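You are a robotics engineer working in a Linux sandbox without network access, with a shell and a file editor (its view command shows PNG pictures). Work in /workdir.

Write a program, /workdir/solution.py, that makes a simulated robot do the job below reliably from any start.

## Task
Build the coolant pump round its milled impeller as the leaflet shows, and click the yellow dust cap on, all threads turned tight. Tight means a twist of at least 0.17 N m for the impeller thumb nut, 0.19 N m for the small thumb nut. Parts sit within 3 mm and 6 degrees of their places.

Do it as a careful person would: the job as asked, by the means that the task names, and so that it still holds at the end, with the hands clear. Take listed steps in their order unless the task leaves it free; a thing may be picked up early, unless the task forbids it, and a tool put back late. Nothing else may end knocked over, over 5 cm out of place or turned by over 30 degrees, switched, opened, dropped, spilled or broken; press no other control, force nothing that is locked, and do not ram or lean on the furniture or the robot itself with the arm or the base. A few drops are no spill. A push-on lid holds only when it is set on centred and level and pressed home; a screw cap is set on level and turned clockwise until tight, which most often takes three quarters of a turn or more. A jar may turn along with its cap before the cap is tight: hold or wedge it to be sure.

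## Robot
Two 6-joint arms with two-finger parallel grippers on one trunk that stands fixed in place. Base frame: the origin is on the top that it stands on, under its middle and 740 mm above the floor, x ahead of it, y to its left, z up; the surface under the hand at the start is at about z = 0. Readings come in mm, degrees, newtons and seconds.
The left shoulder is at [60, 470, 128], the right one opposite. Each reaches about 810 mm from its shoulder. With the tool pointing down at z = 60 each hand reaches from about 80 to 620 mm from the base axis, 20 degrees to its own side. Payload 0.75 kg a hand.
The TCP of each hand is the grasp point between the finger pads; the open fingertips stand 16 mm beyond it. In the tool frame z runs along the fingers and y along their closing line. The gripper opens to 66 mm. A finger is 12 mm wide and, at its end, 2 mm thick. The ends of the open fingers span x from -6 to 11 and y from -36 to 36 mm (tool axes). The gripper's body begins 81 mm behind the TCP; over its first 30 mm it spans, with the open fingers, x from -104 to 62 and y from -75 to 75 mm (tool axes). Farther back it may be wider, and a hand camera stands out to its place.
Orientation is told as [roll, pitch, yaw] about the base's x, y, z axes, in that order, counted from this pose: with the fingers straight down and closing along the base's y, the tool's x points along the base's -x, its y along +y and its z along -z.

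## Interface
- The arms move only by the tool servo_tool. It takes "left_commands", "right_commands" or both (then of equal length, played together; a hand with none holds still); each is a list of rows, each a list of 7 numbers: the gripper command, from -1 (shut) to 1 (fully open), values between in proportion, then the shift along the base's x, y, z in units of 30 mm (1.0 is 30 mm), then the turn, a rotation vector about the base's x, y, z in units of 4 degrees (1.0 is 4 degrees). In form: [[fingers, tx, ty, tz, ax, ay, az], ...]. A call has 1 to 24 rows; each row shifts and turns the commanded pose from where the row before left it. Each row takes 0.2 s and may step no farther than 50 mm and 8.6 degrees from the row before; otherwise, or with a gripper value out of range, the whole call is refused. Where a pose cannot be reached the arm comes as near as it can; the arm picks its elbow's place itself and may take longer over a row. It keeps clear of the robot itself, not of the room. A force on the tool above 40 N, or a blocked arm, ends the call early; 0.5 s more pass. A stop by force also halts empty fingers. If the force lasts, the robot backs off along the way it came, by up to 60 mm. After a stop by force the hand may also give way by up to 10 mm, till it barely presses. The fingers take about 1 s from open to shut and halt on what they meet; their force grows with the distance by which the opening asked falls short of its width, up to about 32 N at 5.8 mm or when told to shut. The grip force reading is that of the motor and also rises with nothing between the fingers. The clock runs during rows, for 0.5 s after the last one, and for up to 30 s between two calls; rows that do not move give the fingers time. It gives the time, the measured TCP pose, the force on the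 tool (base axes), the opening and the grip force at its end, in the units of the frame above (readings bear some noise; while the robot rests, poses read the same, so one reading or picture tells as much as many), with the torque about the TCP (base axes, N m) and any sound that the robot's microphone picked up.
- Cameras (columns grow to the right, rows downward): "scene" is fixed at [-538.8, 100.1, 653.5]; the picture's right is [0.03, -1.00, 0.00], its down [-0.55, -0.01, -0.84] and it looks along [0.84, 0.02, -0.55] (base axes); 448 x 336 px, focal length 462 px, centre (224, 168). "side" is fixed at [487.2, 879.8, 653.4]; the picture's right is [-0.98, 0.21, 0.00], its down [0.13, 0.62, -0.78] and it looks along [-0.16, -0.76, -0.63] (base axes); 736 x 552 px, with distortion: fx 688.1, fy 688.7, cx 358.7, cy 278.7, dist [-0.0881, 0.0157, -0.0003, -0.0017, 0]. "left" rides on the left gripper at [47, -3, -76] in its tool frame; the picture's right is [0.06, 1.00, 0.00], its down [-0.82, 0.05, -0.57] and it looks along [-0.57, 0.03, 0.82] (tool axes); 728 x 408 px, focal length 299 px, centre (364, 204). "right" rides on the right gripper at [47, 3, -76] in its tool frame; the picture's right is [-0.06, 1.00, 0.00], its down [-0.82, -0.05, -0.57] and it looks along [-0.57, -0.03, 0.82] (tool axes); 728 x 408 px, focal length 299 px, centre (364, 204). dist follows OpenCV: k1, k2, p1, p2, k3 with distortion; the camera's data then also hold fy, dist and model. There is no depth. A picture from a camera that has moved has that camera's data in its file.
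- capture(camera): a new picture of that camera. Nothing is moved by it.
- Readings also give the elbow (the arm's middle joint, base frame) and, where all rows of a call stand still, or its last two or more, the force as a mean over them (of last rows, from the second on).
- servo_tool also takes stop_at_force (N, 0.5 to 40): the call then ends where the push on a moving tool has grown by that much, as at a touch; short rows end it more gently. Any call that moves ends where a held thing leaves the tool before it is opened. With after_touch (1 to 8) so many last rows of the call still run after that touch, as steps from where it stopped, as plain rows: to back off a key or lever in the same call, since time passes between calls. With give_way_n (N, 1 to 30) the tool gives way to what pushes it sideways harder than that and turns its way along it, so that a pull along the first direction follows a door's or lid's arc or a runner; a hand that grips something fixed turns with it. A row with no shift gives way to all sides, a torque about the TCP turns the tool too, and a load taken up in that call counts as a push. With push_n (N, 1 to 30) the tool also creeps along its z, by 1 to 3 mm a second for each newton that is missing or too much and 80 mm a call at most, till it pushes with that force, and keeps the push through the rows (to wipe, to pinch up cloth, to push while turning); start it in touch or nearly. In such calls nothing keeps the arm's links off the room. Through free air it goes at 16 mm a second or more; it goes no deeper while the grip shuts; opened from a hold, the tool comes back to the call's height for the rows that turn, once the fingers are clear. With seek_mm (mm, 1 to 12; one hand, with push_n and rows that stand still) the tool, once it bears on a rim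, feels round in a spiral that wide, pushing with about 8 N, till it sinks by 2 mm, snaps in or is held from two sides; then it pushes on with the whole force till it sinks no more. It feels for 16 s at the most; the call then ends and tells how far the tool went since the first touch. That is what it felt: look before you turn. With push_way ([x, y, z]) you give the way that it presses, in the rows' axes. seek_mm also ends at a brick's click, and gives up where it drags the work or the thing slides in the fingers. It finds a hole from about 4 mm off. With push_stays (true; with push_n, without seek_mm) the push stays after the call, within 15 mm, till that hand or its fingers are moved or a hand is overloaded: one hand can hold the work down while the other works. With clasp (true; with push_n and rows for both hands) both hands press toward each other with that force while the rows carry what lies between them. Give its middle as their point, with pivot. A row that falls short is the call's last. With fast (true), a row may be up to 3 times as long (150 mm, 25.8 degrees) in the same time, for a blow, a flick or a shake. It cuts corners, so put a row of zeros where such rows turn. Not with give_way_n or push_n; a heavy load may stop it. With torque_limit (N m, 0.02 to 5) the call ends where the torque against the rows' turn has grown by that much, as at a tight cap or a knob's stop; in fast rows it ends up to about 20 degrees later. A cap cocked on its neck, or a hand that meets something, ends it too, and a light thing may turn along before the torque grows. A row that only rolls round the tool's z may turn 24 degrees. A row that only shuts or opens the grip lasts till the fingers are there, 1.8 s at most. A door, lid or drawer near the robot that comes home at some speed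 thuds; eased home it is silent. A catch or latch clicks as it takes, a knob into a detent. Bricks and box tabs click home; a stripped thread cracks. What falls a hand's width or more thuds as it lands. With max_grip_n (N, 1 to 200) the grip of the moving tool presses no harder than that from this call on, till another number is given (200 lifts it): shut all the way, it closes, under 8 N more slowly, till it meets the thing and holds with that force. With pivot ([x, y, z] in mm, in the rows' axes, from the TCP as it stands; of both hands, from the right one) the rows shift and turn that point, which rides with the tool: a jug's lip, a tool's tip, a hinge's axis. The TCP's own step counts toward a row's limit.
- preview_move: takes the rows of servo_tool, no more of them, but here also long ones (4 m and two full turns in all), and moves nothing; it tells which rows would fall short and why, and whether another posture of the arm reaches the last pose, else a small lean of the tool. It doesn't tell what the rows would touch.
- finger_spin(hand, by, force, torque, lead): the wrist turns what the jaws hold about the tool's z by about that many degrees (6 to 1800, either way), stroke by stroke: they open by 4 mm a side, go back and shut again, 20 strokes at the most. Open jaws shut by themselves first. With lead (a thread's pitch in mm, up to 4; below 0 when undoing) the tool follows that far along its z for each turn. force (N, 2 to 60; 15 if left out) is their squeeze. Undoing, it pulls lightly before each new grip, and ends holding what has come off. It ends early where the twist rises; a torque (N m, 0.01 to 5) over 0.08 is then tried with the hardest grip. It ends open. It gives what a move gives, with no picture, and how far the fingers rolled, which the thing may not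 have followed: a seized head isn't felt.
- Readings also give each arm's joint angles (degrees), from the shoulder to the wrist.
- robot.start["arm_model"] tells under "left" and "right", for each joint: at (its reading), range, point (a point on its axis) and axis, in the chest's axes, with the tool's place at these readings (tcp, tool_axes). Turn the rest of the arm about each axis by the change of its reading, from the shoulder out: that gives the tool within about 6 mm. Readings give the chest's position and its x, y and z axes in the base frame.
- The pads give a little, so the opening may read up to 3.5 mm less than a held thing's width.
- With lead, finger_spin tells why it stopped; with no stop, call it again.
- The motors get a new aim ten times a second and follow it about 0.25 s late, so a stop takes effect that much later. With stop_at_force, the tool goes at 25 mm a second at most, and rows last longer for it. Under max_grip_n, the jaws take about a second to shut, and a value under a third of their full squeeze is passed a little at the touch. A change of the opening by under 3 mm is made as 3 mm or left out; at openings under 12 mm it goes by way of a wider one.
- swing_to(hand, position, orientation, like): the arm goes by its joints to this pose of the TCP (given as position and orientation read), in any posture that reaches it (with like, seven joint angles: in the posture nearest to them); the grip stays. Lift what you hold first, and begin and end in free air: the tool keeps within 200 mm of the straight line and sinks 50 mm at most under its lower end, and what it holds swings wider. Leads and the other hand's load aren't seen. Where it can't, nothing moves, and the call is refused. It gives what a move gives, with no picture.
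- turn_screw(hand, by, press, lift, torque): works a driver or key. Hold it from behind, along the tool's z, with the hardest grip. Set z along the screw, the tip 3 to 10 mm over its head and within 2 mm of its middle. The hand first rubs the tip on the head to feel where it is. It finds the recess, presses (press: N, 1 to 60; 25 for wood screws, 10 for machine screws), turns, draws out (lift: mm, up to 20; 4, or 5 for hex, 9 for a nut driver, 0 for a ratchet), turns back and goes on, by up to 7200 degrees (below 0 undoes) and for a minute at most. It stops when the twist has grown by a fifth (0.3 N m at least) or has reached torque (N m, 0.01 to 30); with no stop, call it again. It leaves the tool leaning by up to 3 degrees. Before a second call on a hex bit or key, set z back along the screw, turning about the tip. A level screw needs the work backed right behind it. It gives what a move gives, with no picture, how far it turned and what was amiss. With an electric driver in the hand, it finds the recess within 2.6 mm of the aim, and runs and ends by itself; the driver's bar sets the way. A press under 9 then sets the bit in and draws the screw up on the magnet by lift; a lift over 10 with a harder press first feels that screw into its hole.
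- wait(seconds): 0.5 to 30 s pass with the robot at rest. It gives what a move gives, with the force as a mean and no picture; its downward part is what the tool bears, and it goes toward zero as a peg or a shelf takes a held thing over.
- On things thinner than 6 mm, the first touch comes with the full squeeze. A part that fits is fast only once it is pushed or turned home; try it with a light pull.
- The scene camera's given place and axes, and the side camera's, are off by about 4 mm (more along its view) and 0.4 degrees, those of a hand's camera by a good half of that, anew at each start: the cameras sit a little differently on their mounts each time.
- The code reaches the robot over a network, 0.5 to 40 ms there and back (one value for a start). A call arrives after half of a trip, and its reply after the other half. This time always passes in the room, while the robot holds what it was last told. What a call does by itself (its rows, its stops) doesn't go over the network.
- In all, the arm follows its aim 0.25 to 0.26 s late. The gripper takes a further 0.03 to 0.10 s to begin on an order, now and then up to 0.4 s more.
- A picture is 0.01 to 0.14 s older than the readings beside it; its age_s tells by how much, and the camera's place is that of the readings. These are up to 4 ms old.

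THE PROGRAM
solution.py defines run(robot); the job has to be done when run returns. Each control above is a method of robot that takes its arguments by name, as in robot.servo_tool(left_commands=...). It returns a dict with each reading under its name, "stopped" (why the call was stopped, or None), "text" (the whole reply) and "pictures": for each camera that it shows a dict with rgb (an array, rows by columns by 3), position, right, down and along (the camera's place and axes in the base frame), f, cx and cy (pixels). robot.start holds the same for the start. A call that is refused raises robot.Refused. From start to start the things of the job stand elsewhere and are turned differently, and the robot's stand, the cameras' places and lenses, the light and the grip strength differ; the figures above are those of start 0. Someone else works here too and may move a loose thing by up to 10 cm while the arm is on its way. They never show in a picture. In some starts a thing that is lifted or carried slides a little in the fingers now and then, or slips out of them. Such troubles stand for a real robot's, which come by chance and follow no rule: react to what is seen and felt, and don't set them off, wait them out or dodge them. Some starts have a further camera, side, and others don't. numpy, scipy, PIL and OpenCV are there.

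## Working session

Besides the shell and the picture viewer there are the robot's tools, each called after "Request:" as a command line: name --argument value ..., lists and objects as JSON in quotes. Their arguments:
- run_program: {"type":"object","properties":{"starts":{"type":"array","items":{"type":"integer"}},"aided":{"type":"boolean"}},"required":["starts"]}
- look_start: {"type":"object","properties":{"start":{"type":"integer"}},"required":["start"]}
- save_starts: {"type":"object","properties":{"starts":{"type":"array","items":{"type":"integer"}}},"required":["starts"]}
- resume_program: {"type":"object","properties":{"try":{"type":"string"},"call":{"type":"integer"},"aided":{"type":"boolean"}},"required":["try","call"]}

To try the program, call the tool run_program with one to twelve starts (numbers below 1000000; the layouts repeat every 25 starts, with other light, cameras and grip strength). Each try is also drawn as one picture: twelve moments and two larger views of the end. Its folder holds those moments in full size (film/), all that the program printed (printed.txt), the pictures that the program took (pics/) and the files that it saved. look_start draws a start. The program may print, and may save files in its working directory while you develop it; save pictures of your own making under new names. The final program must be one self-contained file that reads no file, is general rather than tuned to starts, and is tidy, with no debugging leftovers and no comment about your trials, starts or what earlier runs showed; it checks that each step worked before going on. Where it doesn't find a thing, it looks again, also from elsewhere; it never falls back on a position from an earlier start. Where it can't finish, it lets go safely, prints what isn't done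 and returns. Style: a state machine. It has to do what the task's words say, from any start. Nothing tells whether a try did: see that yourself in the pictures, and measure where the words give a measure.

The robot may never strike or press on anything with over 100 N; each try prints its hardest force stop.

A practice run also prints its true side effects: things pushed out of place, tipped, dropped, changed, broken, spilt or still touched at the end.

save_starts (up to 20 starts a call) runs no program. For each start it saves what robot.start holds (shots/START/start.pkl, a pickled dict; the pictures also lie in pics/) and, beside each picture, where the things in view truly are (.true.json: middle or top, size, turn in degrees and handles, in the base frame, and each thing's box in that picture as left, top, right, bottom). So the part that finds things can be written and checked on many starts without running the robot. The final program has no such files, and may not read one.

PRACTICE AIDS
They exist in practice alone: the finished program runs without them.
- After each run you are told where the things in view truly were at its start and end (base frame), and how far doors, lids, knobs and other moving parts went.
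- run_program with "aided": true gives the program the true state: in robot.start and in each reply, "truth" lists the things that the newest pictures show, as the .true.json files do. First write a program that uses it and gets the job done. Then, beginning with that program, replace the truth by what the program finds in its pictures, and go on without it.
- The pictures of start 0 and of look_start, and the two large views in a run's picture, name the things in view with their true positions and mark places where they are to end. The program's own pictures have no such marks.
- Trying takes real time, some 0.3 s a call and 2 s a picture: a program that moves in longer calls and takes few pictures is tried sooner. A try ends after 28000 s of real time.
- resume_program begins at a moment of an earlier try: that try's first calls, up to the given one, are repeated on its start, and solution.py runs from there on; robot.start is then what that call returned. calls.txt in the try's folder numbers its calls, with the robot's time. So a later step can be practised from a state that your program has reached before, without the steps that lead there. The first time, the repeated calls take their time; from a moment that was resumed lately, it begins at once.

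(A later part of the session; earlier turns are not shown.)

Request:
run_program --starts '[600,601,602,603,604,605,606,607,608,609,610,611]' --aided true

```text
start 600: the program ran to its end; ended at 937 s after 803 calls; force stops 0; side effects: none; picture: runs/040_start600/film.png
truly, at the start (base frame, mm): shaft seal middle [609.0, 191.0, 5.0], turned 0.0 degrees; bronze spacer middle [145.0, 35.0, 5.0], turned -26.0 degrees; milled impeller middle [306.0, 442.0, 16.0], turned -29.0 degrees; pump casing middle [511.0, 108.0, 20.0], turned -141.0 degrees; inlet cover middle [289.0, -71.0, 19.0], turned -121.0 degrees; impeller thumb nut middle [406.0, 254.0, 11.0], turned -30.0 degrees; dust cap middle [64.0, -91.0, 7.0], turned 64.0 degrees; small thumb nut middle [72.0, 71.0, 8.0], turned 156.0 degrees; small thumb nut middle [149.0, 179.0, 8.0], turned -86.0 degrees; small thumb nut middle [51.0, 225.0, 8.0], turned 68.0 degrees; leaflet middle [548.0, -121.0, 133.0], turned -135.0 degrees; pump pedestal middle [276.0, 120.0, 51.0], turned -135.0 degrees; dowel holder middle [167.0, -160.0, 10.0], turned -101.0 degrees
truly, at the end (base frame, mm): milled impeller middle [276.0, 120.0, 73.0], turned -76.0 degrees; dowel pin middle [326.0, 134.0, 46.0], turned -76.0 degrees; dowel pin middle [239.0, 157.0, 46.0], turned -72.0 degrees; pump casing middle [275.0, 119.0, 60.0], turned -134.0 degrees; inlet cover middle [284.0, 112.0, 99.0], turned -135.0 degrees; impeller thumb nut middle [276.0, 120.0, 99.0], turned -21.0 degrees; dust cap middle [276.0, 120.0, 115.0], turned 96.0 degrees; small thumb nut middle [225.0, 107.0, 96.0], turned -131.0 degrees; small thumb nut middle [313.0, 83.0, 96.0], turned -77.0 degrees; small thumb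 nut middle [289.0, 172.0, 96.0], turned 175.0 degrees; dowel holder middle [165.0, -159.0, 10.0], turned -102.0 degrees; pump pedestal middle [276.0, 120.0, 51.0], turned -135.0 degrees; leaflet middle [548.0, -121.0, 133.0], turned -135.0 degrees
[288] Trouble: the impeller thumb nut has slipped out of the fingers
[803] The pump is built.
calls 803 cpu 89

start 601: the program ran to its end; ended at 930 s after 821 calls; force stops 0; side effects: none; picture: runs/040_start601/film.png
truly, at the start (base frame, mm): shaft seal middle [285.0, 310.0, 5.0], turned 135.0 degrees; bronze spacer middle [364.0, 406.0, 5.0], turned -119.0 degrees; milled impeller middle [409.0, 349.0, 16.0], turned 99.0 degrees; dowel pin middle [153.0, -97.0, 24.0], turned -110.0 degrees; dowel pin middle [136.0, -144.0, 24.0], turned -110.0 degrees; pump casing middle [559.0, 285.0, 20.0], turned 41.0 degrees; inlet cover middle [77.0, 216.0, 19.0], turned -1.0 degrees; impeller thumb nut middle [355.0, 502.0, 11.0], turned -47.0 degrees; dust cap middle [26.0, -174.0, 7.0], turned -151.0 degrees; small thumb nut middle [105.0, 38.0, 8.0], turned 61.0 degrees; small thumb nut middle [357.0, 16.0, 8.0], turned -138.0 degrees; small thumb nut middle [229.0, -24.0, 8.0], turned 58.0 degrees; pump pedestal middle [276.0, 120.0, 51.0], turned -135.0 degrees; leaflet middle [497.0, -170.0, 133.0], turned -137.0 degrees
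truly, at the end (base frame, mm): shaft seal middle [276.0, 120.0, 44.0], turned 103.0 degrees; bronze spacer middle [276.0, 121.0, 53.0], turned -170.0 degrees; milled impeller middle [276.0, 120.0, 73.0], turned 39.0 degrees; dowel pin middle [239.0, 157.0, 46.0], turned -91.0 degrees; dowel pin middle [326.0, 134.0, 46.0], turned -90.0 degrees; pump casing middle [275.0, 119.0, 60.0], turned -135.0 degrees; inlet cover middle [279.0, 132.0, 99.0], turned -15.0 degrees; impeller thumb nut middle [276.0, 120.0, 99.0], turned -78.0 degrees; dust cap middle [275.0, 120.0, 115.0], turned -120.0 degrees; small thumb nut middle [313.0, 83.0, 96.0], turned 150.0 degrees; small thumb nut middle [225.0, 107.0, 96.0], turned -125.0 degrees; small thumb nut middle [289.0, 171.0, 96.0], turned 132.0 degrees; pump pedestal middle [276.0, 120.0, 51.0], turned -135.0 degrees; dowel holder middle [143.0, -121.0, 10.0], turned -109.0 degrees; leaflet middle [497.0, -170.0, 133.0], turned -137.0 degrees
[821] The pump is built.
calls 821 cpu 74

start 602: the program ran to its end; ended at 1066 s after 885 calls; force stops 0; side effects: none; picture: runs/040_start602/film.png
truly, at the start (base frame, mm): shaft seal middle [190.0, 165.0, 5.0], turned -83.0 degrees; bronze spacer middle [348.0, 338.0, 5.0], turned -42.0 degrees; milled impeller middle [281.0, 312.0, 16.0], turned -8.0 degrees; dowel pin middle [12.0, -164.0, 24.0], turned -121.0 degrees; dowel pin middle [-14.0, -207.0, 24.0], turned -121.0 degrees; pump casing middle [493.0, 112.0, 20.0], turned 144.0 degrees; inlet cover middle [145.0, -86.0, 19.0], turned -121.0 degrees; impeller thumb nut middle [266.0, 198.0, 11.0], turned -41.0 degrees; dust cap middle [119.0, -267.0, 7.0], turned 115.0 degrees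; small thumb nut middle [71.0, 60.0, 8.0], turned 123.0 degrees; small thumb nut middle [450.0, -59.0, 8.0], turned 111.0 degrees; pump pedestal middle [276.0, 49.0, 51.0], turned -135.0 degrees; leaflet middle [583.0, -119.0, 133.0], turned -134.0 degrees; dowel holder middle [-1.0, -185.0, 10.0], turned -121.0 degrees
truly, at the end (base frame, mm): shaft seal middle [276.0, 49.0, 45.0], turned -80.0 degrees; bronze spacer middle [276.0, 49.0, 53.0], turned -88.0 degrees; milled impeller middle [276.0, 49.0, 73.0], turned -17.0 degrees; dowel pin middle [326.0, 63.0, 46.0], turned -151.0 degrees; dowel pin middle [239.0, 86.0, 46.0], turned -150.0 degrees; pump casing middle [274.0, 48.0, 60.0], turned -135.0 degrees; inlet cover middle [285.0, 40.0, 99.0], turned -135.0 degrees; impeller thumb nut middle [276.0, 49.0, 99.0], turned -7.0 degrees; dust cap middle [276.0, 49.0, 115.0], turned 116.0 degrees; small thumb nut middle [290.0, 101.0, 96.0], turned 12.0 degrees; small thumb nut middle [313.0, 12.0, 96.0], turned -71.0 degrees; small thumb nut middle [225.0, 36.0, 96.0], turned -148.0 degrees; dowel holder middle [0.0, -187.0, 10.0], turned -120.0 degrees; pump pedestal middle [276.0, 49.0, 51.0], turned -135.0 degrees
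[885] The pump is built.
calls 885 cpu 136

start 603: the program ran to its end; ended at 966 s after 817 calls; force stops 0; side effects: none; picture: runs/040_start603/film.png
truly, at the start (base frame, mm): shaft seal middle [318.0, 396.0, 5.0], turned -146.0 degrees; bronze spacer middle [399.0, 24.0, 5.0], turned 161.0 degrees; milled impeller middle [530.0, 250.0, 16.0], turned 62.0 degrees; dowel pin middle [158.0, -93.0, 24.0], turned -121.0 degrees; dowel pin middle [133.0, -136.0, 24.0], turned -121.0 degrees; pump casing middle [424.0, 174.0, 20.0], turned -139.0 degrees; inlet cover middle [221.0, -250.0, 19.0], turned 48.0 degrees; impeller thumb nut middle [387.0, 313.0, 11.0], turned 127.0 degrees; dust cap middle [-44.0, -158.0, 7.0], turned 61.0 degrees; small thumb nut middle [23.0, -218.0, 8.0], turned -119.0 degrees; small thumb nut middle [157.0, 93.0, 8.0], turned 14.0 degrees; small thumb nut middle [166.0, -343.0, 8.0], turned -122.0 degrees; pump pedestal middle [276.0, 50.0, 51.0], turned -135.0 degrees; dowel holder middle [145.0, -115.0, 10.0], turned -121.0 degrees; leaflet middle [556.0, -76.0, 133.0], turned -145.0 degrees
truly, at the end (base frame, mm): shaft seal middle [276.0, 50.0, 44.0], turned 168.0 degrees; bronze spacer middle [276.0, 50.0, 53.0], turned 131.0 degrees; milled impeller middle [276.0, 49.0, 73.0], turned 44.0 degrees; dowel pin middle [326.0, 63.0, 46.0], turned -105.0 degrees; dowel pin middle [239.0, 86.0, 46.0], turned -121.0 degrees; pump casing middle [275.0, 48.0, 60.0], turned -135.0 degrees; inlet cover middle [279.0, 61.0, 99.0], turned -15.0 degrees; impeller thumb nut middle [276.0, 50.0, 99.0], turned 128.0 degrees; dust cap middle [276.0, 49.0, 115.0], turned 30.0 degrees; small thumb nut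 middle [225.0, 36.0, 96.0], turned -47.0 degrees; small thumb nut middle [313.0, 12.0, 96.0], turned 148.0 degrees; small thumb nut middle [289.0, 101.0, 96.0], turned 56.0 degrees; dowel holder middle [147.0, -115.0, 10.0], turned -121.0 degrees; pump pedestal middle [276.0, 50.0, 51.0], turned -135.0 degrees
[817] The pump is built.
calls 817 cpu 101

start 604: the program ran to its end; ended at 923 s after 781 calls; force stops 0; side effects: none; picture: runs/040_start604/film.png
truly, at the start (base frame, mm): shaft seal middle [69.0, 53.0, 5.0], turned -55.0 degrees; bronze spacer middle [287.0, 258.0, 5.0], turned -63.0 degrees; milled impeller middle [587.0, 138.0, 16.0], turned 118.0 degrees; dowel pin middle [62.0, -79.0, 24.0], turned -140.0 degrees; dowel pin middle [24.0, -111.0, 24.0], turned -140.0 degrees; pump casing middle [447.0, 217.0, 20.0], turned -64.0 degrees; inlet cover middle [210.0, -137.0, 19.0], turned 117.0 degrees; impeller thumb nut middle [177.0, 265.0, 11.0], turned 73.0 degrees; dust cap middle [75.0, -182.0, 7.0], turned -60.0 degrees; small thumb nut middle [252.0, 189.0, 8.0], turned -114.0 degrees; small thumb nut middle [273.0, -273.0, 8.0], turned 121.0 degrees; small thumb nut middle [122.0, 2.0, 8.0], turned 66.0 degrees; pump pedestal middle [276.0, 49.0, 51.0], turned -135.0 degrees; leaflet middle [572.0, -205.0, 133.0], turned -136.0 degrees; dowel holder middle [43.0, -95.0, 10.0], turned -140.0 degrees
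truly, at the end (base frame, mm): shaft seal middle [276.0, 49.0, 44.0], turned -134.0 degrees; bronze spacer middle [276.0, 49.0, 53.0], turned -77.0 degrees; milled impeller middle [276.0, 49.0, 73.0], turned 102.0 degrees; dowel pin middle [326.0, 63.0, 46.0], turned -120.0 degrees; dowel pin middle [239.0, 86.0, 46.0], turned -165.0 degrees; pump casing middle [275.0, 48.0, 60.0], turned -136.0 degrees; inlet cover middle [280.0, 62.0, 99.0], turned -15.0 degrees; impeller thumb nut middle [276.0, 50.0, 99.0], turned 119.0 degrees; dust cap middle [276.0, 50.0, 115.0], turned -76.0 degrees; small thumb nut middle [290.0, 101.0, 96.0], turned -103.0 degrees; small thumb nut middle [225.0, 36.0, 96.0], turned -110.0 degrees; small thumb nut middle [313.0, 12.0, 96.0], turned 123.0 degrees; pump pedestal middle [276.0, 50.0, 51.0], turned -135.0 degrees; dowel holder middle [43.0, -94.0, 10.0], turned -139.0 degrees; leaflet middle [572.0, -205.0, 133.0], turned -136.0 degrees
[781] The pump is built.
calls 781 cpu 74

start 605: the program ran to its end; ended at 1072 s after 899 calls; force stops 0; side effects: none; picture: runs/040_start605/film.png
truly, at the start (base frame, mm): shaft seal middle [155.0, 83.0, 5.0], turned -108.0 degrees; bronze spacer middle [302.0, 204.0, 5.0], turned -140.0 degrees; milled impeller middle [566.0, 344.0, 16.0], turned 26.0 degrees; dowel pin middle [72.0, -86.0, 24.0], turned -150.0 degrees; dowel pin middle [29.0, -111.0, 24.0], turned -150.0 degrees; pump casing middle [447.0, 125.0, 20.0], turned -148.0 degrees; inlet cover middle [218.0, -160.0, 19.0], turned 33.0 degrees; impeller thumb nut middle [512.0, 246.0, 11.0], turned -142.0 degrees; dust cap middle [-101.0, -232.0, 7.0], turned -60.0 degrees; small thumb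 nut middle [130.0, -231.0, 8.0], turned -75.0 degrees; small thumb nut middle [150.0, 147.0, 8.0], turned -58.0 degrees; small thumb nut middle [155.0, -367.0, 8.0], turned 24.0 degrees; pump pedestal middle [276.0, 50.0, 51.0], turned -135.0 degrees; dowel holder middle [51.0, -99.0, 10.0], turned -150.0 degrees; leaflet middle [587.0, -129.0, 133.0], turned -141.0 degrees
truly, at the end (base frame, mm): bronze spacer middle [275.0, 50.0, 53.0], turned -159.0 degrees; milled impeller middle [276.0, 50.0, 73.0], turned -20.0 degrees; dowel pin middle [239.0, 87.0, 46.0], turned -120.0 degrees; dowel pin middle [326.0, 63.0, 46.0], turned -120.0 degrees; pump casing middle [274.0, 47.0, 60.0], turned -135.0 degrees; inlet cover middle [284.0, 41.0, 99.0], turned -135.0 degrees; impeller thumb nut middle [276.0, 50.0, 99.0], turned -119.0 degrees; dust cap middle [275.0, 50.0, 115.0], turned -105.0 degrees; small thumb nut middle [313.0, 12.0, 96.0], turned -63.0 degrees; small thumb nut middle [289.0, 101.0, 96.0], turned 30.0 degrees; small thumb nut middle [225.0, 36.0, 96.0], turned 115.0 degrees; pump pedestal middle [276.0, 50.0, 51.0], turned -135.0 degrees; dowel holder middle [51.0, -99.0, 10.0], turned -149.0 degrees
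[362] Trouble: the fingers have lost the impeller thumb nut
[899] The pump is built.
calls 899 cpu 126

start 606: the program ran to its end; ended at 1020 s after 860 calls; force stops 0; side effects: none; picture: runs/040_start606/film.png
truly, at the start (base frame, mm): shaft seal middle [415.0, 177.0, 5.0], turned -171.0 degrees; bronze spacer middle [217.0, 213.0, 5.0], turned 95.0 degrees; milled impeller middle [537.0, 288.0, 16.0], turned -122.0 degrees; dowel pin middle [7.0, -110.0, 24.0], turned -113.0 degrees; dowel pin middle [-13.0, -156.0, 24.0], turned -113.0 degrees; pump casing middle [388.0, 387.0, 20.0], turned 165.0 degrees; inlet cover middle [204.0, -184.0, 19.0], turned -54.0 degrees; impeller thumb nut middle [107.0, 248.0, 11.0], turned -141.0 degrees; dust cap middle [-37.0, -356.0, 7.0], turned -172.0 degrees; small thumb nut middle [42.0, -279.0, 8.0], turned -110.0 degrees; small thumb nut middle [206.0, 144.0, 8.0], turned 19.0 degrees; small thumb nut middle [321.0, 168.0, 8.0], turned -108.0 degrees; leaflet middle [535.0, -145.0, 133.0], turned -128.0 degrees
truly, at the end (base frame, mm): shaft seal middle [240.0, 14.0, 44.0], turned 177.0 degrees; bronze spacer middle [240.0, 14.0, 53.0], turned 93.0 degrees; milled impeller middle [240.0, 14.0, 73.0], turned -140.0 degrees; dowel pin middle [291.0, 28.0, 46.0], turned -119.0 degrees; dowel pin middle [204.0, 51.0, 46.0], turned -135.0 degrees; pump casing middle [240.0, 12.0, 60.0], turned -135.0 degrees; inlet cover middle [250.0, 6.0, 99.0], turned -135.0 degrees; impeller thumb nut middle [240.0, 14.0, 99.0], turned -79.0 degrees; dust cap middle [241.0, 15.0, 115.0], turned -96.0 degrees; small thumb nut middle [189.0, 1.0, 96.0], turned -35.0 degrees; small thumb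 nut middle [278.0, -23.0, 96.0], turned 61.0 degrees; small thumb nut middle [254.0, 66.0, 96.0], turned -95.0 degrees; dowel holder middle [-2.0, -133.0, 10.0], turned -113.0 degrees; pump pedestal middle [240.0, 14.0, 51.0], turned -135.0 degrees; leaflet middle [535.0, -145.0, 133.0], turned -128.0 degrees
[367] Trouble: the fingers have lost the impeller thumb nut
[860] The pump is built.
calls 860 cpu 118

start 607: the program ran to its end; ended at 1022 s after 870 calls; force stops 0; side effects: none; picture: runs/040_start607/film.png
truly, at the start (base frame, mm): shaft seal middle [387.0, 272.0, 5.0], turned -11.0 degrees; bronze spacer middle [109.0, 99.0, 5.0], turned -153.0 degrees; milled impeller middle [546.0, 375.0, 16.0], turned -17.0 degrees; dowel pin middle [91.0, -169.0, 24.0], turned -143.0 degrees; dowel pin middle [51.0, -199.0, 24.0], turned -143.0 degrees; pump casing middle [501.0, 86.0, 20.0], turned -114.0 degrees; inlet cover middle [272.0, -156.0, 19.0], turned -140.0 degrees; impeller thumb nut middle [403.0, 178.0, 11.0], turned 13.0 degrees; dust cap middle [-33.0, -104.0, 7.0], turned 17.0 degrees; small thumb nut middle [328.0, -62.0, 8.0], turned -47.0 degrees; small thumb nut middle [87.0, -268.0, 8.0], turned -126.0 degrees; small thumb nut middle [-54.0, -204.0, 8.0], turned 158.0 degrees; pump pedestal middle [276.0, 50.0, 51.0], turned -135.0 degrees; leaflet middle [565.0, -203.0, 133.0], turned -136.0 degrees; dowel holder middle [71.0, -184.0, 10.0], turned -143.0 degrees
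truly, at the end (base frame, mm): shaft seal middle [276.0, 49.0, 44.0], turned -46.0 degrees; bronze spacer middle [276.0, 49.0, 53.0], turned -125.0 degrees; milled impeller middle [276.0, 50.0, 73.0], turned -18.0 degrees; dowel pin middle [326.0, 63.0, 46.0], turned -150.0 degrees; dowel pin middle [239.0, 86.0, 46.0], turned 179.0 degrees; pump casing middle [275.0, 48.0, 60.0], turned -136.0 degrees; inlet cover middle [264.0, 46.0, 99.0], turned 105.0 degrees; impeller thumb nut middle [276.0, 50.0, 99.0], turned 46.0 degrees; dust cap middle [276.0, 50.0, 116.0], turned -56.0 degrees; small thumb nut middle [289.0, 101.0, 96.0], turned 26.0 degrees; small thumb nut middle [225.0, 36.0, 96.0], turned 173.0 degrees; small thumb nut middle [313.0, 12.0, 96.0], turned -85.0 degrees; dowel holder middle [70.0, -184.0, 10.0], turned -144.0 degrees; pump pedestal middle [276.0, 50.0, 51.0], turned -135.0 degrees; leaflet middle [565.0, -203.0, 133.0], turned -136.0 degrees
[870] The pump is built.
calls 870 cpu 102

start 608: the program ran to its end; ended at 974 s after 807 calls; force stops 0; side effects: none; picture: runs/040_start608/film.png
truly, at the start (base frame, mm): shaft seal middle [355.0, 224.0, 5.0], turned 111.0 degrees; bronze spacer middle [508.0, 402.0, 5.0], turned 137.0 degrees; milled impeller middle [175.0, 279.0, 16.0], turned -170.0 degrees; dowel pin middle [123.0, -166.0, 24.0], turned -162.0 degrees; dowel pin middle [76.0, -181.0, 24.0], turned -162.0 degrees; pump casing middle [502.0, 153.0, 20.0], turned 9.0 degrees; inlet cover middle [223.0, -95.0, 19.0], turned 121.0 degrees; impeller thumb nut middle [418.0, 295.0, 11.0], turned -97.0 degrees; dust cap middle [0.0, -104.0, 7.0], turned 126.0 degrees; small thumb nut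 middle [41.0, 101.0, 8.0], turned -83.0 degrees; small thumb nut middle [139.0, 209.0, 8.0], turned 10.0 degrees; small thumb nut middle [345.0, 21.0, 8.0], turned -82.0 degrees; pump pedestal middle [276.0, 120.0, 51.0], turned -135.0 degrees; leaflet middle [589.0, -112.0, 133.0], turned -132.0 degrees; dowel holder middle [99.0, -174.0, 10.0], turned -162.0 degrees
truly, at the end (base frame, mm): pump casing middle [275.0, 119.0, 60.0], turned -135.0 degrees; inlet cover middle [264.0, 117.0, 99.0], turned 105.0 degrees; impeller thumb nut middle [276.0, 120.0, 99.0], turned -85.0 degrees; dust cap middle [276.0, 120.0, 115.0], turned -164.0 degrees; small thumb nut middle [313.0, 83.0, 96.0], turned -71.0 degrees; small thumb nut middle [289.0, 172.0, 96.0], turned 140.0 degrees; small thumb nut middle [225.0, 107.0, 96.0], turned 24.0 degrees; dowel holder middle [99.0, -172.0, 10.0], turned -163.0 degrees; pump pedestal middle [276.0, 120.0, 51.0], turned -135.0 degrees
[657] Trouble: the small thumb nut has slipped out of the fingers
[807] The pump is built.
calls 807 cpu 136

start 609: the program ran to its end; ended at 1123 s after 920 calls; force stops 0; side effects: none; picture: runs/040_start609/film.png
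truly, at the start (base frame, mm): shaft seal middle [502.0, 465.0, 5.0], turned 77.0 degrees; bronze spacer middle [264.0, 401.0, 5.0], turned -66.0 degrees; milled impeller middle [365.0, 480.0, 16.0], turned -174.0 degrees; dowel pin middle [198.0, -75.0, 24.0], turned -126.0 degrees; dowel pin middle [169.0, -115.0, 24.0], turned -126.0 degrees; pump casing middle [415.0, 213.0, 20.0], turned 47.0 degrees; inlet cover middle [154.0, -261.0, 19.0], turned 146.0 degrees; impeller thumb nut middle [592.0, 230.0, 11.0], turned -113.0 degrees; dust cap middle [120.0, 82.0, 7.0], turned -142.0 degrees; small thumb nut middle [225.0, 242.0, 8.0], turned 62.0 degrees; small thumb nut middle [166.0, -10.0, 8.0], turned 27.0 degrees; small thumb nut middle [-131.0, -21.0, 8.0], turned -32.0 degrees; leaflet middle [471.0, -145.0, 133.0], turned -136.0 degrees; pump pedestal middle [276.0, 120.0, 51.0], turned -135.0 degrees; dowel holder middle [184.0, -95.0, 10.0], turned -126.0 degrees
truly, at the end (base frame, mm): shaft seal middle [275.0, 120.0, 44.0], turned 17.0 degrees; bronze spacer middle [276.0, 120.0, 53.0], turned -112.0 degrees; milled impeller middle [276.0, 120.0, 73.0], turned 162.0 degrees; dowel pin middle [239.0, 157.0, 46.0], turned -121.0 degrees; dowel pin middle [326.0, 134.0, 46.0], turned -119.0 degrees; pump casing middle [274.0, 118.0, 60.0], turned -136.0 degrees; inlet cover middle [264.0, 117.0, 99.0], turned 104.0 degrees; impeller thumb nut middle [276.0, 120.0, 99.0], turned -112.0 degrees; dust cap middle [275.0, 120.0, 115.0], turned -112.0 degrees; small thumb nut middle [224.0, 107.0, 96.0], turned 135.0 degrees; small thumb nut middle [289.0, 171.0, 96.0], turned 158.0 degrees; small thumb nut middle [313.0, 83.0, 96.0], turned -124.0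 degrees; pump pedestal middle [276.0, 120.0, 51.0], turned -135.0 degrees; dowel holder middle [184.0, -94.0, 10.0], turned -126.0 degrees; leaflet middle [471.0, -145.0, 133.0], turned -136.0 degrees
[920] The pump is built.
calls 920 cpu 121

start 610: the program ran to its end; ended at 975 s after 805 calls; force stops 0; side effects: none; picture: runs/040_start610/film.png
truly, at the start (base frame, mm): shaft seal middle [191.0, 152.0, 5.0], turned -79.0 degrees; bronze spacer middle [424.0, 259.0, 5.0], turned 176.0 degrees; milled impeller middle [358.0, 332.0, 16.0], turned 137.0 degrees; dowel pin middle [154.0, -219.0, 24.0], turned -160.0 degrees; dowel pin middle [107.0, -237.0, 24.0], turned -160.0 degrees; pump casing middle [541.0, 59.0, 20.0], turned -51.0 degrees; inlet cover middle [379.0, -124.0, 19.0], turned -122.0 degrees; impeller thumb nut middle [311.0, 224.0, 11.0], turned 83.0 degrees; dust cap middle [117.0, -48.0, 7.0], turned -74.0 degrees; small thumb nut middle [392.0, 213.0, 8.0], turned -49.0 degrees; small thumb nut middle [-45.0, -219.0, 8.0], turned -45.0 degrees; small thumb nut middle [139.0, 109.0, 8.0], turned 10.0 degrees; pump pedestal middle [276.0, 50.0, 51.0], turned -135.0 degrees; leaflet middle [599.0, -182.0, 133.0], turned -137.0 degrees; dowel holder middle [130.0, -228.0, 10.0], turned -160.0 degrees
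truly, at the end (base frame, mm): shaft seal middle [276.0, 49.0, 45.0], turned -78.0 degrees; bronze spacer middle [276.0, 49.0, 53.0], turned 114.0 degrees; milled impeller middle [276.0, 50.0, 73.0], turned 103.0 degrees; dowel pin middle [239.0, 86.0, 46.0], turned -150.0 degrees; dowel pin middle [326.0, 63.0, 46.0], turned -168.0 degrees; pump casing middle [274.0, 47.0, 60.0], turned -135.0 degrees; inlet cover middle [284.0, 40.0, 99.0], turned -135.0 degrees; impeller thumb nut middle [276.0, 50.0, 99.0], turned 122.0 degrees; dust cap middle [275.0, 49.0, 115.0], turned -59.0 degrees; small thumb nut middle [224.0, 36.0, 96.0], turned -33.0 degrees; small thumb nut middle [313.0, 12.0, 96.0], turned 13.0 degrees; small thumb nut middle [289.0, 101.0, 96.0], turned 146.0 degrees; dowel holder middle [130.0, -229.0, 10.0], turned -160.0 degrees; pump pedestal middle [276.0, 50.0, 51.0], turned -135.0 degrees; leaflet middle [599.0, -182.0, 133.0], turned -137.0 degrees
[805] The pump is built.
calls 805 cpu 107

start 611: the program ran to its end; ended at 997 s after 823 calls; force stops 0; side effects: none; picture: runs/040_start611/film.png
truly, at the start (base frame, mm): shaft seal middle [394.0, 376.0, 5.0], turned 46.0 degrees; bronze spacer middle [315.0, 475.0, 5.0], turned 33.0 degrees; milled impeller middle [600.0, 254.0, 16.0], turned 127.0 degrees; dowel pin middle [152.0, -12.0, 24.0], turned -133.0 degrees; dowel pin middle [118.0, -49.0, 24.0], turned -133.0 degrees; pump casing middle [478.0, 160.0, 20.0], turned -128.0 degrees; inlet cover middle [383.0, -36.0, 19.0], turned 130.0 degrees; impeller thumb nut middle [458.0, 379.0, 11.0], turned 150.0 degrees; dust cap middle [106.0, 86.0, 7.0], turned 72.0 degrees; small thumb nut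 middle [202.0, 24.0, 8.0], turned 155.0 degrees; small thumb nut middle [4.0, -109.0, 8.0], turned -107.0 degrees; small thumb nut middle [191.0, -248.0, 8.0], turned 122.0 degrees; pump pedestal middle [276.0, 120.0, 51.0], turned -135.0 degrees
truly, at the end (base frame, mm): shaft seal middle [276.0, 120.0, 44.0], turned 1.0 degrees; bronze spacer middle [276.0, 120.0, 53.0], turned -28.0 degrees; milled impeller middle [276.0, 120.0, 73.0], turned 103.0 degrees; dowel pin middle [326.0, 134.0, 46.0], turned -90.0 degrees; dowel pin middle [239.0, 157.0, 46.0], turned -105.0 degrees; pump casing middle [274.0, 118.0, 60.0], turned -135.0 degrees; inlet cover middle [264.0, 116.0, 99.0], turned 105.0 degrees; impeller thumb nut middle [276.0, 120.0, 99.0], turned 153.0 degrees; dust cap middle [276.0, 119.0, 115.0], turned 87.0 degrees; small thumb nut middle [290.0, 171.0, 96.0], turned -72.0 degrees; small thumb nut middle [313.0, 83.0, 96.0], turned 58.0 degrees; small thumb nut middle [225.0, 106.0, 96.0], turned -166.0 degrees; pump pedestal middle [276.0, 120.0, 51.0], turned -135.0 degrees; dowel holder middle [135.0, -29.0, 10.0], turned -132.0 degrees
[823] The pump is built.
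calls 823 cpu 103
```

```bash
cd /workdir; for s in 605 606; do echo "=== $s"; W=190 dev/lg 040_start$s 1 | sed -n '/== screw impeller/,/== next_step/p' | grep -v tighten | head -60; done
```

```text
=== 605
[295] == screw impeller thumb nut t=304
[297]   stroke 212 tip [ 0.8 -0.8  9. ] j6 150 w 20.3 Tq 0.06 [2.4, -4.6, 1.9] [-0.5  0.5  0.3 -2.2  0.6  1. ]
[303]   stroke 511 tip [-0.2  1.   8.2] j6 150 w 20.5 Tq 0.03 [1.6, -5.2, 0.3] [-0.   0.3 -0.3  0.4  0.3  1.3]
[309]   stroke 809 tip [-0.2  1.4  7.3] j6 149 w 20.5 Tq 0.06 [0.6, 0.8, -0.2] [ 0.1  0.3 -0.4  0.4  0.6  1.7]
[313]   recentre [ 1.6 -2.   0.5] [ 0.5 -1.  -1.6]
[316]   stroke 1109 tip [ 0.1  0.5 10. ] j6 149 w 20.5 Tq -0.00 [0.6, -3.0, -1.0] [ 0.3 -0.1 -0.1 -1.3  1.2  3.1]
[320]   recentre [ 0.6 -2.1 -3.3] [-0.4 -0.2 -1. ]
[323]   stroke 1409 tip [ 0.3 -0.3  6.7] j6 149 w 20.3 Tq 0.01 [0.2, -0.2, 1.0] [ 0.3  0.3 -0.6 -0.5  0.8  2.6]
[327]   recentre [ 0.1 -0.2 -2.7] [-0.3 -1.4 -0.1]
[330]   stroke 1708 tip [0.  0.9 4.2] j6 150 w 20.5 Tq 0.03 [2.0, -5.8, 2.4] [0.4 0.2 0.  0.3 0.7 1. ]
[334]   recentre [ 0.4 -2.3  0.2] [-0.3 -0.4 -1.1]
[337]   stroke 1955 tip [ 0.  -0.1  5.2] j6 98 w 20.5 Tq 0.02 [5.0, -10.1, 7.2] [ 0.4  0.2 -0.1  0.4 -0.3  2.4]
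[338]   stroke 2008 tip [0.1 0.3 4.9] j6 150 w 20.5 Tq 0.06 [-3.4, 6.2, -0.4] [-0.1  0.3 -0.5  1.6  0.1  1. ]
[344]   stroke 2107 tip [ 1.6 -1.3  5.3] j6 -50 w 20.5 Tq 0.09 [6.0, -9.5, 1.4] [-1.   0.3 -0.2 -1.9  1.9  2.1]
[345]   stroke 2170 tip [ 0.1 -1.4  5.1] j6 14 w 20.5 Tq -0.15 [3.9, -6.1, 3.9] [ 0.5  1.1  0.3 -0.8  1.1 -1. ]
[362]   stroke 2213 tip [-14.2  -3.7   5.8] j6 -107 w 0.0 Tq -0.02 [1.3, -6.0, 0.4] [ 0.5  1.1  0.3 -0.8  1.1  1. ]
[362] Trouble: the fingers have lost the impeller thumb nut
[362] == recover impeller thumb nut t=412
[365] == carry_on impeller thumb nut t=416
[365] == check impeller thumb nut t=416
[366]   pedestal True share 0.75 n 91 [ 0.3  0.2  0.1 -0.3 -0.2 -0.3]
[366]  CHECK impeller thumb nut share 0.71 n 11 [ 0.1  0.1 -0.1 -0.2  0.3 -0. ] seat 0.71 others 0.37
[366]    truth impeller thumb nut [ 0.  0. 99.] [89.0, 110.0] tilt 0 ped [276.0, 50.0] -135.00
[366] == retake impeller thumb nut t=0
[369]   pedestal True share 0.76 n 106 [ 0.  -0.5 -0.4 -0.1  0.2  0.3]
[377]   load share 0.54 [-0.1  0.1 -0.1  0.1  0.1  0. ] w 20.30
[377] == insert impeller thumb nut t=0
[377] == screw impeller thumb nut t=0
[379]   stroke 2218 tip [-0.3  0.7  2.4] j6 -57 w 20.3 Tq -0.16 [0.2, -1.3, 1.2] [ 0.7  1.1  0.3 -0.8  1.1 -0.9]
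[386] == release impeller thumb nut t=436
[389] == check impeller thumb nut t=440
[390]   pedestal True share 0.78 n 106 [-0.1 -0.   0.2  0.  -0.1 -0. ]
[390]  CHECK impeller thumb nut share 0.63 n 38 [ 0.3 -0.3 -0.9  0.1  0.8 -0. ] seat 0.63 others 0.58
[390]    truth impeller thumb nut [ 0.  0. 99.] [89.0, 110.0] tilt 0 ped [276.0, 50.0] -135.00
[390] == next_step casing t=0
=== 606
[315] == screw impeller thumb nut t=313
[317]   stroke 214 tip [ 0.2 -0.7  9.3] j6 149 w 21.0 Tq 0.01 [5.9, -15.2, 11.2] [-0.8  0.6 -0.1 -1.8  1.3  6.1]
[321]   recentre [-0.  -0.9  2.6] [-1.8 -0.9 -2. ]
[324]   stroke 514 tip [ 0.3 -0.6 12.3] j6 149 w 20.7 Tq 0.02 [1.6, -7.0, -0.4] [-0.1 -0.1 -1.   3.4  2.1  5. ]
[328]   recentre [-0.9 -0.  -4.1] [-0.8 -0.2  0.3]
[331]   stroke 813 tip [ 0.6 -0.3  5.6] j6 149 w 20.7 Tq -0.01 [2.4, -8.6, 2.7] [-0.6  0.1 -0.6  1.6  0.7  2.6]
[337]   stroke 1112 tip [ 0.3 -0.9  4.5] j6 149 w 21.0 Tq 0.01 [3.3, -8.3, 6.0] [-1.2  0.1 -0.9  1.3  1.5  3.2]
[343]   stroke 1411 tip [ 0.  -1.2  3.7] j6 149 w 20.7 Tq 0.02 [1.6, -3.7, 0.7] [-0.8  0.1 -0.7  0.2  0.4  2.1]
[347]   recentre [-1.4  1.4  1.8] [-0.7 -1.3  2.3]
[350]   stroke 1711 tip [0.8 0.7 2.4] j6 149 w 20.7 Tq 0.05 [-1.0, -3.2, -0.1] [ 0.2  0.2 -0.4  2.3  0.5  3.9]
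[354]   recentre [ 0.1 -2.8  2.7] [-0.4 -1.6  1.5]
[357]   stroke 1955 tip [-0.3  0.8  2. ] j6 95 w 20.7 Tq 0.01 [2.6, -10.1, 4.6] [ 0.4  0.2 -0.9  3.2  2.3  2.4]
[358]   stroke 2011 tip [0.9 1.1 1.7] j6 150 w 20.7 Tq 0.02 [3.4, -11.9, 3.5] [ 0.5  0.3 -1.3  1.6  2.   1.2]
[362]   recentre [ 0.7 -1.7  2.3] [ 0.9 -2.7  2.2]
[365]   stroke 2110 tip [ 0.3 -3.1  0.8] j6 -50 w 20.7 Tq 0.08 [2.8, -7.0, -0.4] [-2.2  0.2 -0.1 -1.2  4.8  1.5]
[366]   stroke 2211 tip [ 6.7 -1.5  0.3] j6 51 w 19.6 Tq 0.11 [-1.3, 9.3, -0.2] [-3.9  0.2 -0.3 -3.5 -1.5  1. ]
[367]   stroke 2245 tip [ 13.6 -11.7   0.4] j6 85 w 0.0 Tq 0.02 [0.9, -1.4, 1.2] [-1.2  1.2  0.1  1.3 -0.4  0.1]
[367] Trouble: the fingers have lost the impeller thumb nut
[367] == recover impeller thumb nut t=410
[370] == carry_on impeller thumb nut t=413
[370] == check impeller thumb nut t=413
[371]   pedestal True share 0.78 n 114 [-0.4  0.2  0.5 -0.1 -0.2 -0. ]
[371]  CHECK impeller thumb nut share 0.79 n 13 [-0.2  0.1 -0.2 -0.   0.3  0. ] seat 0.79 others 0.31
[371]    truth impeller thumb nut [ 0.  0. 99.] [89.0, 110.0] tilt 0 ped [240.0, 14.0] -135.00
[371] == retake impeller thumb nut t=0
[375]   pedestal True share 0.79 n 100 [ 0.4 -0.4 -0.8 -0.1  0.2 -0.1]
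[383]   load share 0.66 [ 0.1 -0.2  0.2 -0.1 -0.  -0. ] w 20.70
[383] == insert impeller thumb nut t=0
[383] == screw impeller thumb nut t=0
[385]   stroke 2248 tip [ 0.6 -1.1  3.1] j6 -63 w 20.7 Tq -0.13 [0.7, -3.1, 1.4] [ 0.2  1.4  0.1 -1.1  1.1  0.7]
[401] == release impeller thumb nut t=444
[404] == check impeller thumb nut t=447
[405]   pedestal True share 0.79 n 100 [-0.1 -0.2  0.4  0.1 -0.1 -0.1]
[405]  CHECK impeller thumb nut share 0.68 n 39 [-0.1 -0.2 -0.2  0.3  0.3  0. ] seat 0.68 others 0.63
[405]    truth impeller thumb nut [ 0.  0. 99.] [89.0, 110.0] tilt 0 ped [240.0, 14.0] -135.00
[405] == next_step casing t=0
```

```bash
cd /workdir; for s in 605 606; do echo "=== $s"; W=190 dev/lg 040_start$s 1 | sed -n '/== screw impeller/,/== next_step/p' | grep -E "tighten|stroke 2[12]" | sed 's/.*tighten j6//' | tr '\n' ';' | cut -c1-1500; echo; done; for s in 600 601 602 603 604 605 606 607 608 609 610 611; do echo "= $s"; W=190 dev/lg 040_start$s 1 | awk '/== screw/{k=$4; t=""} /stroke/{st=$3; t=""} /tighten/{t=t" "$NF} /== release/{if(k!="")print k,st,t; k=""}'; done
```

```text
=== 605
[297]   stroke 212 tip [ 0.8 -0.8  9. ] j6 150 w 20.3 Tq 0.06 [2.4, -4.6, 1.9] [-0.5  0.5  0.3 -2.2  0.6  1. ];[344]   stroke 2107 tip [ 1.6 -1.3  5.3] j6 -50 w 20.5 Tq 0.09 [6.0, -9.5, 1.4] [-1.   0.3 -0.2 -1.9  1.9  2.1];[345]   stroke 2170 tip [ 0.1 -1.4  5.1] j6 14 w 20.5 Tq -0.15 [3.9, -6.1, 3.9] [ 0.5  1.1  0.3 -0.8  1.1 -1. ]; 14.9 Tq 0.230; 17.4 Tq 0.241; 19.9 Tq 0.260; 22.6 Tq 0.181; 25.3 Tq 0.168; 27.7 Tq 0.191; 30.4 Tq 0.162; 33.2 Tq 0.118; 35.5 Tq 0.091; 38.3 Tq 0.032;[362]   stroke 2213 tip [-14.2  -3.7   5.8] j6 -107 w 0.0 Tq -0.02 [1.3, -6.0, 0.4] [ 0.5  1.1  0.3 -0.8  1.1  1. ];[379]   stroke 2218 tip [-0.3  0.7  2.4] j6 -57 w 20.3 Tq -0.16 [0.2, -1.3, 1.2] [ 0.7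  1.1  0.3 -0.8  1.1 -0.9]; -55.8 Tq 0.152; -52.8 Tq 0.161; -50.9 Tq 0.212; -48.2 Tq 0.221; -45.7 Tq 0.299; -43.4 Tq 0.337;

=== 606
[317]   stroke 214 tip [ 0.2 -0.7  9.3] j6 149 w 21.0 Tq 0.01 [5.9, -15.2, 11.2] [-0.8  0.6 -0.1 -1.8  1.3  6.1];[365]   stroke 2110 tip [ 0.3 -3.1  0.8] j6 -50 w 20.7 Tq 0.08 [2.8, -7.0, -0.4] [-2.2  0.2 -0.1 -1.2  4.8  1.5];[366]   stroke 2211 tip [ 6.7 -1.5  0.3] j6 51 w 19.6 Tq 0.11 [-1.3, 9.3, -0.2] [-3.9  0.2 -0.3 -3.5 -1.5  1. ];[367]   stroke 2245 tip [ 13.6 -11.7   0.4] j6 85 w 0.0 Tq 0.02 [0.9, -1.4, 1.2] [-1.2  1.2  0.1  1.3 -0.4  0.1];[385]   stroke 2248 tip [ 0.6 -1.1  3.1] j6 -63 w 20.7 Tq -0.13 [0.7, -3.1, 1.4] [ 0.2  1.4  0.1 -1.1  1.1  0.7]; -61.8 Tq 0.263; -59.2 Tq 0.253; -56.6 Tq 0.239; -54.3 Tq 0.272; -51.4 Tq 0.185; -48.9 Tq 0.194; -46.4 Tq 0.196; -43.9 Tq 0.144; -41.2 Tq 0.132; -38.5 Tq 0.100; -35.8 Tq 0.112; -33.9 Tq 0.184; -31.6 Tq 0.260; -29.1 Tq 0.268; -27.0 Tq 0.318;

= 600
impeller 2161  0.277 0.389
small 2171  0.302 0.370
small 2169  0.228 0.284 0.281
small 2180  0.275 0.282
= 601
impeller 2186  0.259 0.239 0.239 0.289 0.218 0.179 0.189 0.166 0.178 0.096 0.137 0.205 0.235 0.294 0.273
small 2172  0.256 0.310
small 2169  0.253 0.244 0.356
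small 2163  0.195 0.241 0.225 0.310 0.313
= 602
impeller 2176  0.335 0.324
small 2162  0.257 0.277 0.286
small 2184  0.274 0.324
small 2167  0.290 0.318
= 603
impeller 2160  0.309 0.309
small 2182  0.224 0.292 0.294
small 2181  0.215 0.254 0.305
small 2172  0.338 0.308
= 604
impeller 2169  0.270 0.261 0.333
small 2163  0.273 0.293
small 2167  0.293 0.308
small 2172  0.310 0.317
= 605
impeller 2218  0.152 0.161 0.212 0.221 0.299 0.337
small 2183  0.256 0.274 0.327
small 2164  0.192 0.222 0.267 0.327
small 2169  0.259 0.268 0.258 0.300
= 606
impeller 2248  0.263 0.253 0.239 0.272 0.185 0.194 0.196 0.144 0.132 0.100 0.112 0.184 0.260 0.268 0.318
small 2178  0.280 0.251 0.300
small 2189  0.291 0.376
small 2156  0.249 0.251 0.262 0.291
= 607
impeller 2179  0.266 0.316
small 2178  0.255 0.292
small 2183  0.289 0.342
small 2177  0.263 0.313
= 608
impeller 2163  0.316 0.309
small 2159  0.241 0.290 0.302
small 2159  0.274 0.244 0.315
small 2172  0.307 0.346
= 609
impeller 2160  0.236 0.258 0.398
small 2183  0.263 0.319
small 2174  0.307 0.243
small 2182  0.252 0.404
= 610
impeller 2167  0.278 0.294
small 2183  0.305 0.277
small 2153  0.250 0.249 0.289 0.290
small 2170  0.277 0.282
= 611
impeller 2167  0.321 0.324
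small 2167  0.240 0.273 0.273
small 2165  0.280 0.369
small 2186  0.359 0.367
```

```bash
cd /workdir; cat > dev/sum <<'E'
#!/bin/bash
for d in runs/$1_*; do echo "= $(basename $d): $(grep -o '== [a-z_]*' $d/log.txt | sort | uniq -c | awk '$3!~/next_step|set_up|finish|carry_on/{printf "%s %s, ",$3,$1}')"; grep -E "sought|wrong width|pedestal False|detours|preview|REFUSED|short by|set down at|SOUND" $d/log.txt | grep -v snap | cut -c3-${W:-130} | head -${N:-8}; done
E
chmod +x dev/sum; dev/sum 040
```

```text
= 040_start600: align 15, approach 13, back_off 3, calibrate 1, check 12, find 14, find_pedestal 1, insert 12, pick 13, press 1, recover 1, release 12, screw 4, search 1, 
= 040_start601: align 15, approach 13, back_off 3, calibrate 1, check 12, find 12, find_pedestal 1, insert 12, pick 13, release 12, screw 4, 
= 040_start602: align 17, approach 13, back_off 5, calibrate 1, check 12, find 13, find_pedestal 1, insert 13, pick 13, release 12, screw 4, search 1, set_down 1, 
[537]   preview left hand would fall short: row 2 (row 2: the arm would meet the robot's body; short by 29.0 mm and 0.0 degrees;
[747]   set down at [136.7 -14.5   0.8] tilt 0.51 lean 7.10 [ 79.8  24.6  96.9  -0.6  53.2 -13.5] 11.20
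= 040_start603: align 13, approach 13, back_off 1, calibrate 1, check 12, find 12, find_pedestal 1, insert 12, pick 13, release 12, screw 4, set_down 1, 
[583]   set down at [119.1  -0.   -0.3] tilt 0.41 lean 7.53 [83.4 36.3 76.4 -1.1 75.   9.4] 13.80
= 040_start604: align 13, approach 12, back_off 1, calibrate 1, check 12, find 12, find_pedestal 1, insert 12, pick 12, press 1, release 12, screw 4, 
[39]   preview left hand would fall short: row 2 (row 2: the arm would meet the robot's body; short by 9.0 mm and 0.0 degrees; a
= 040_start605: align 13, approach 15, back_off 1, calibrate 1, check 13, find 12, find_pedestal 1, insert 13, pick 14, press 1, recover 1, release 12, retake 1, screw 5, set_down 2, 
[513]   set down at [135.7 -14.9   0.8] tilt 0.10 lean 1.13 [81.5 29.3 88.1 -1.9 63.9  4.5] 12.40
[703]   preview right hand would fall short: row 2 (row 2: the arm would meet the robot's body; short by 17.0 mm and 0.0 degrees
[707]   preview right hand would fall short: row 2 (row 2: the arm would meet the robot's body; short by 25.0 mm and 0.0 degrees
[733]   set down at [134.7 -14.3   1.2] tilt 0.11 lean 9.07 [81.4 34.7 79.  -1.5 75.5  4.4] 11.10
= 040_start606: align 13, approach 14, back_off 1, calibrate 1, check 13, find 12, find_pedestal 1, insert 13, pick 14, recover 1, release 12, retake 1, screw 5, set_down 1, 
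[530]   set down at [104.8 -45.5   0.2] tilt 0.23 lean 0.67 [-84.7  39.5  69.6  -3.   70.2  -5.6] 13.70
[817]   preview right hand would fall short: row 2 (row 2: the arm would meet the robot's body; short by 17.0 mm and 0.0 degrees
= 040_start607: align 13, approach 15, back_off 1, calibrate 1, check 12, find 12, find_pedestal 1, insert 12, pick 15, press 1, release 12, screw 4, set_down 2, 
[484]   set down at [133.7 -14.1   0.7] tilt 0.08 lean 1.44 [81.  29.1 88.  -0.1 64.   4. ] 13.30
[613]   set down at [134.  -14.5   0.7] tilt 0.26 lean 1.34 [81.  29.1 88.2 -0.3 63.8  3.9] 11.60
= 040_start608: align 14, approach 14, back_off 2, calibrate 1, check 12, find 15, find_pedestal 1, insert 12, pick 14, press 1, recover 1, release 12, screw 4, search 2, 
[751]   detours [(33, 8), (48, 8), (64, 8), (73, 3)]
[755]   preview left hand would fall short: row 2 (row 2: the arm would meet the robot's body; short by 7.0 mm and 0.0 degrees; 
= 040_start609: align 17, approach 16, back_off 5, calibrate 1, check 12, find 12, find_pedestal 1, insert 12, pick 16, release 12, screw 4, set_down 3, 
[305]   set down at [131.3 178.8  -0.3] tilt 0.51 lean 8.36 [-75.3  -1.1 135.5  -5.4  33.   -1.2] 14.40
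[507]   set down at [-240.6    1.    -3.1] tilt 0.47 lean 0.33 [123.7  47.9  53.5  -5.6  78.1 138.1] 10.70
[582]   detours [(46, 16), (60, 16), (66, 16), (76, 16)]
[601]   detours [(134, 10), (139, 10), (145, 0), (152, 10)]
[612]   set down at [ 92.2 -60.7   0.7] tilt 0.46 lean 8.29 [83.8 24.4 98.1  0.9 63.  49.8] 13.00
= 040_start610: align 12, approach 13, calibrate 1, check 12, find 13, find_pedestal 1, insert 12, pick 13, press 1, release 12, screw 4, search 1, set_down 1, 
[477]   set down at [103.7  30.1   1.1] tilt 0.24 lean 2.04 [85.9 37.4 73.7 -1.1 69.7 10. ] 12.50
= 040_start611: align 14, approach 14, back_off 2, calibrate 1, check 12, find 12, find_pedestal 1, insert 12, pick 14, release 12, screw 4, set_down 2, 
[415]   sought [ 1.6 -2.2 -1.4] [-0.1, -1.3, 1.5] ["left joints allow a turn about the tool's z of: [150.0, -190.0]", 'the left 
[442]   detours [(65, 6), (70, 6), (104, 6), (110, 6)]
[452]   set down at [-149.     2.     1.3] tilt 0.02 lean 0.52 [114.9  38.6  71.7  -2.7  70.   -4.7] 11.70
[455]   detours [(35, 12), (55, 10), (108, 10), (121, 6)]
[458]   detours [(92, 4), (95, 4), (98, 4), (107, 4)]
[477]   detours [(63, 8), (84, 7), (92, 7), (96, 5)]
[676]   set down at [239.1 -44.6   1.5] tilt 0.12 lean 0.45 [68.1 28.4 89.5 -2.5 62.2 -6.2] 15.00
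```

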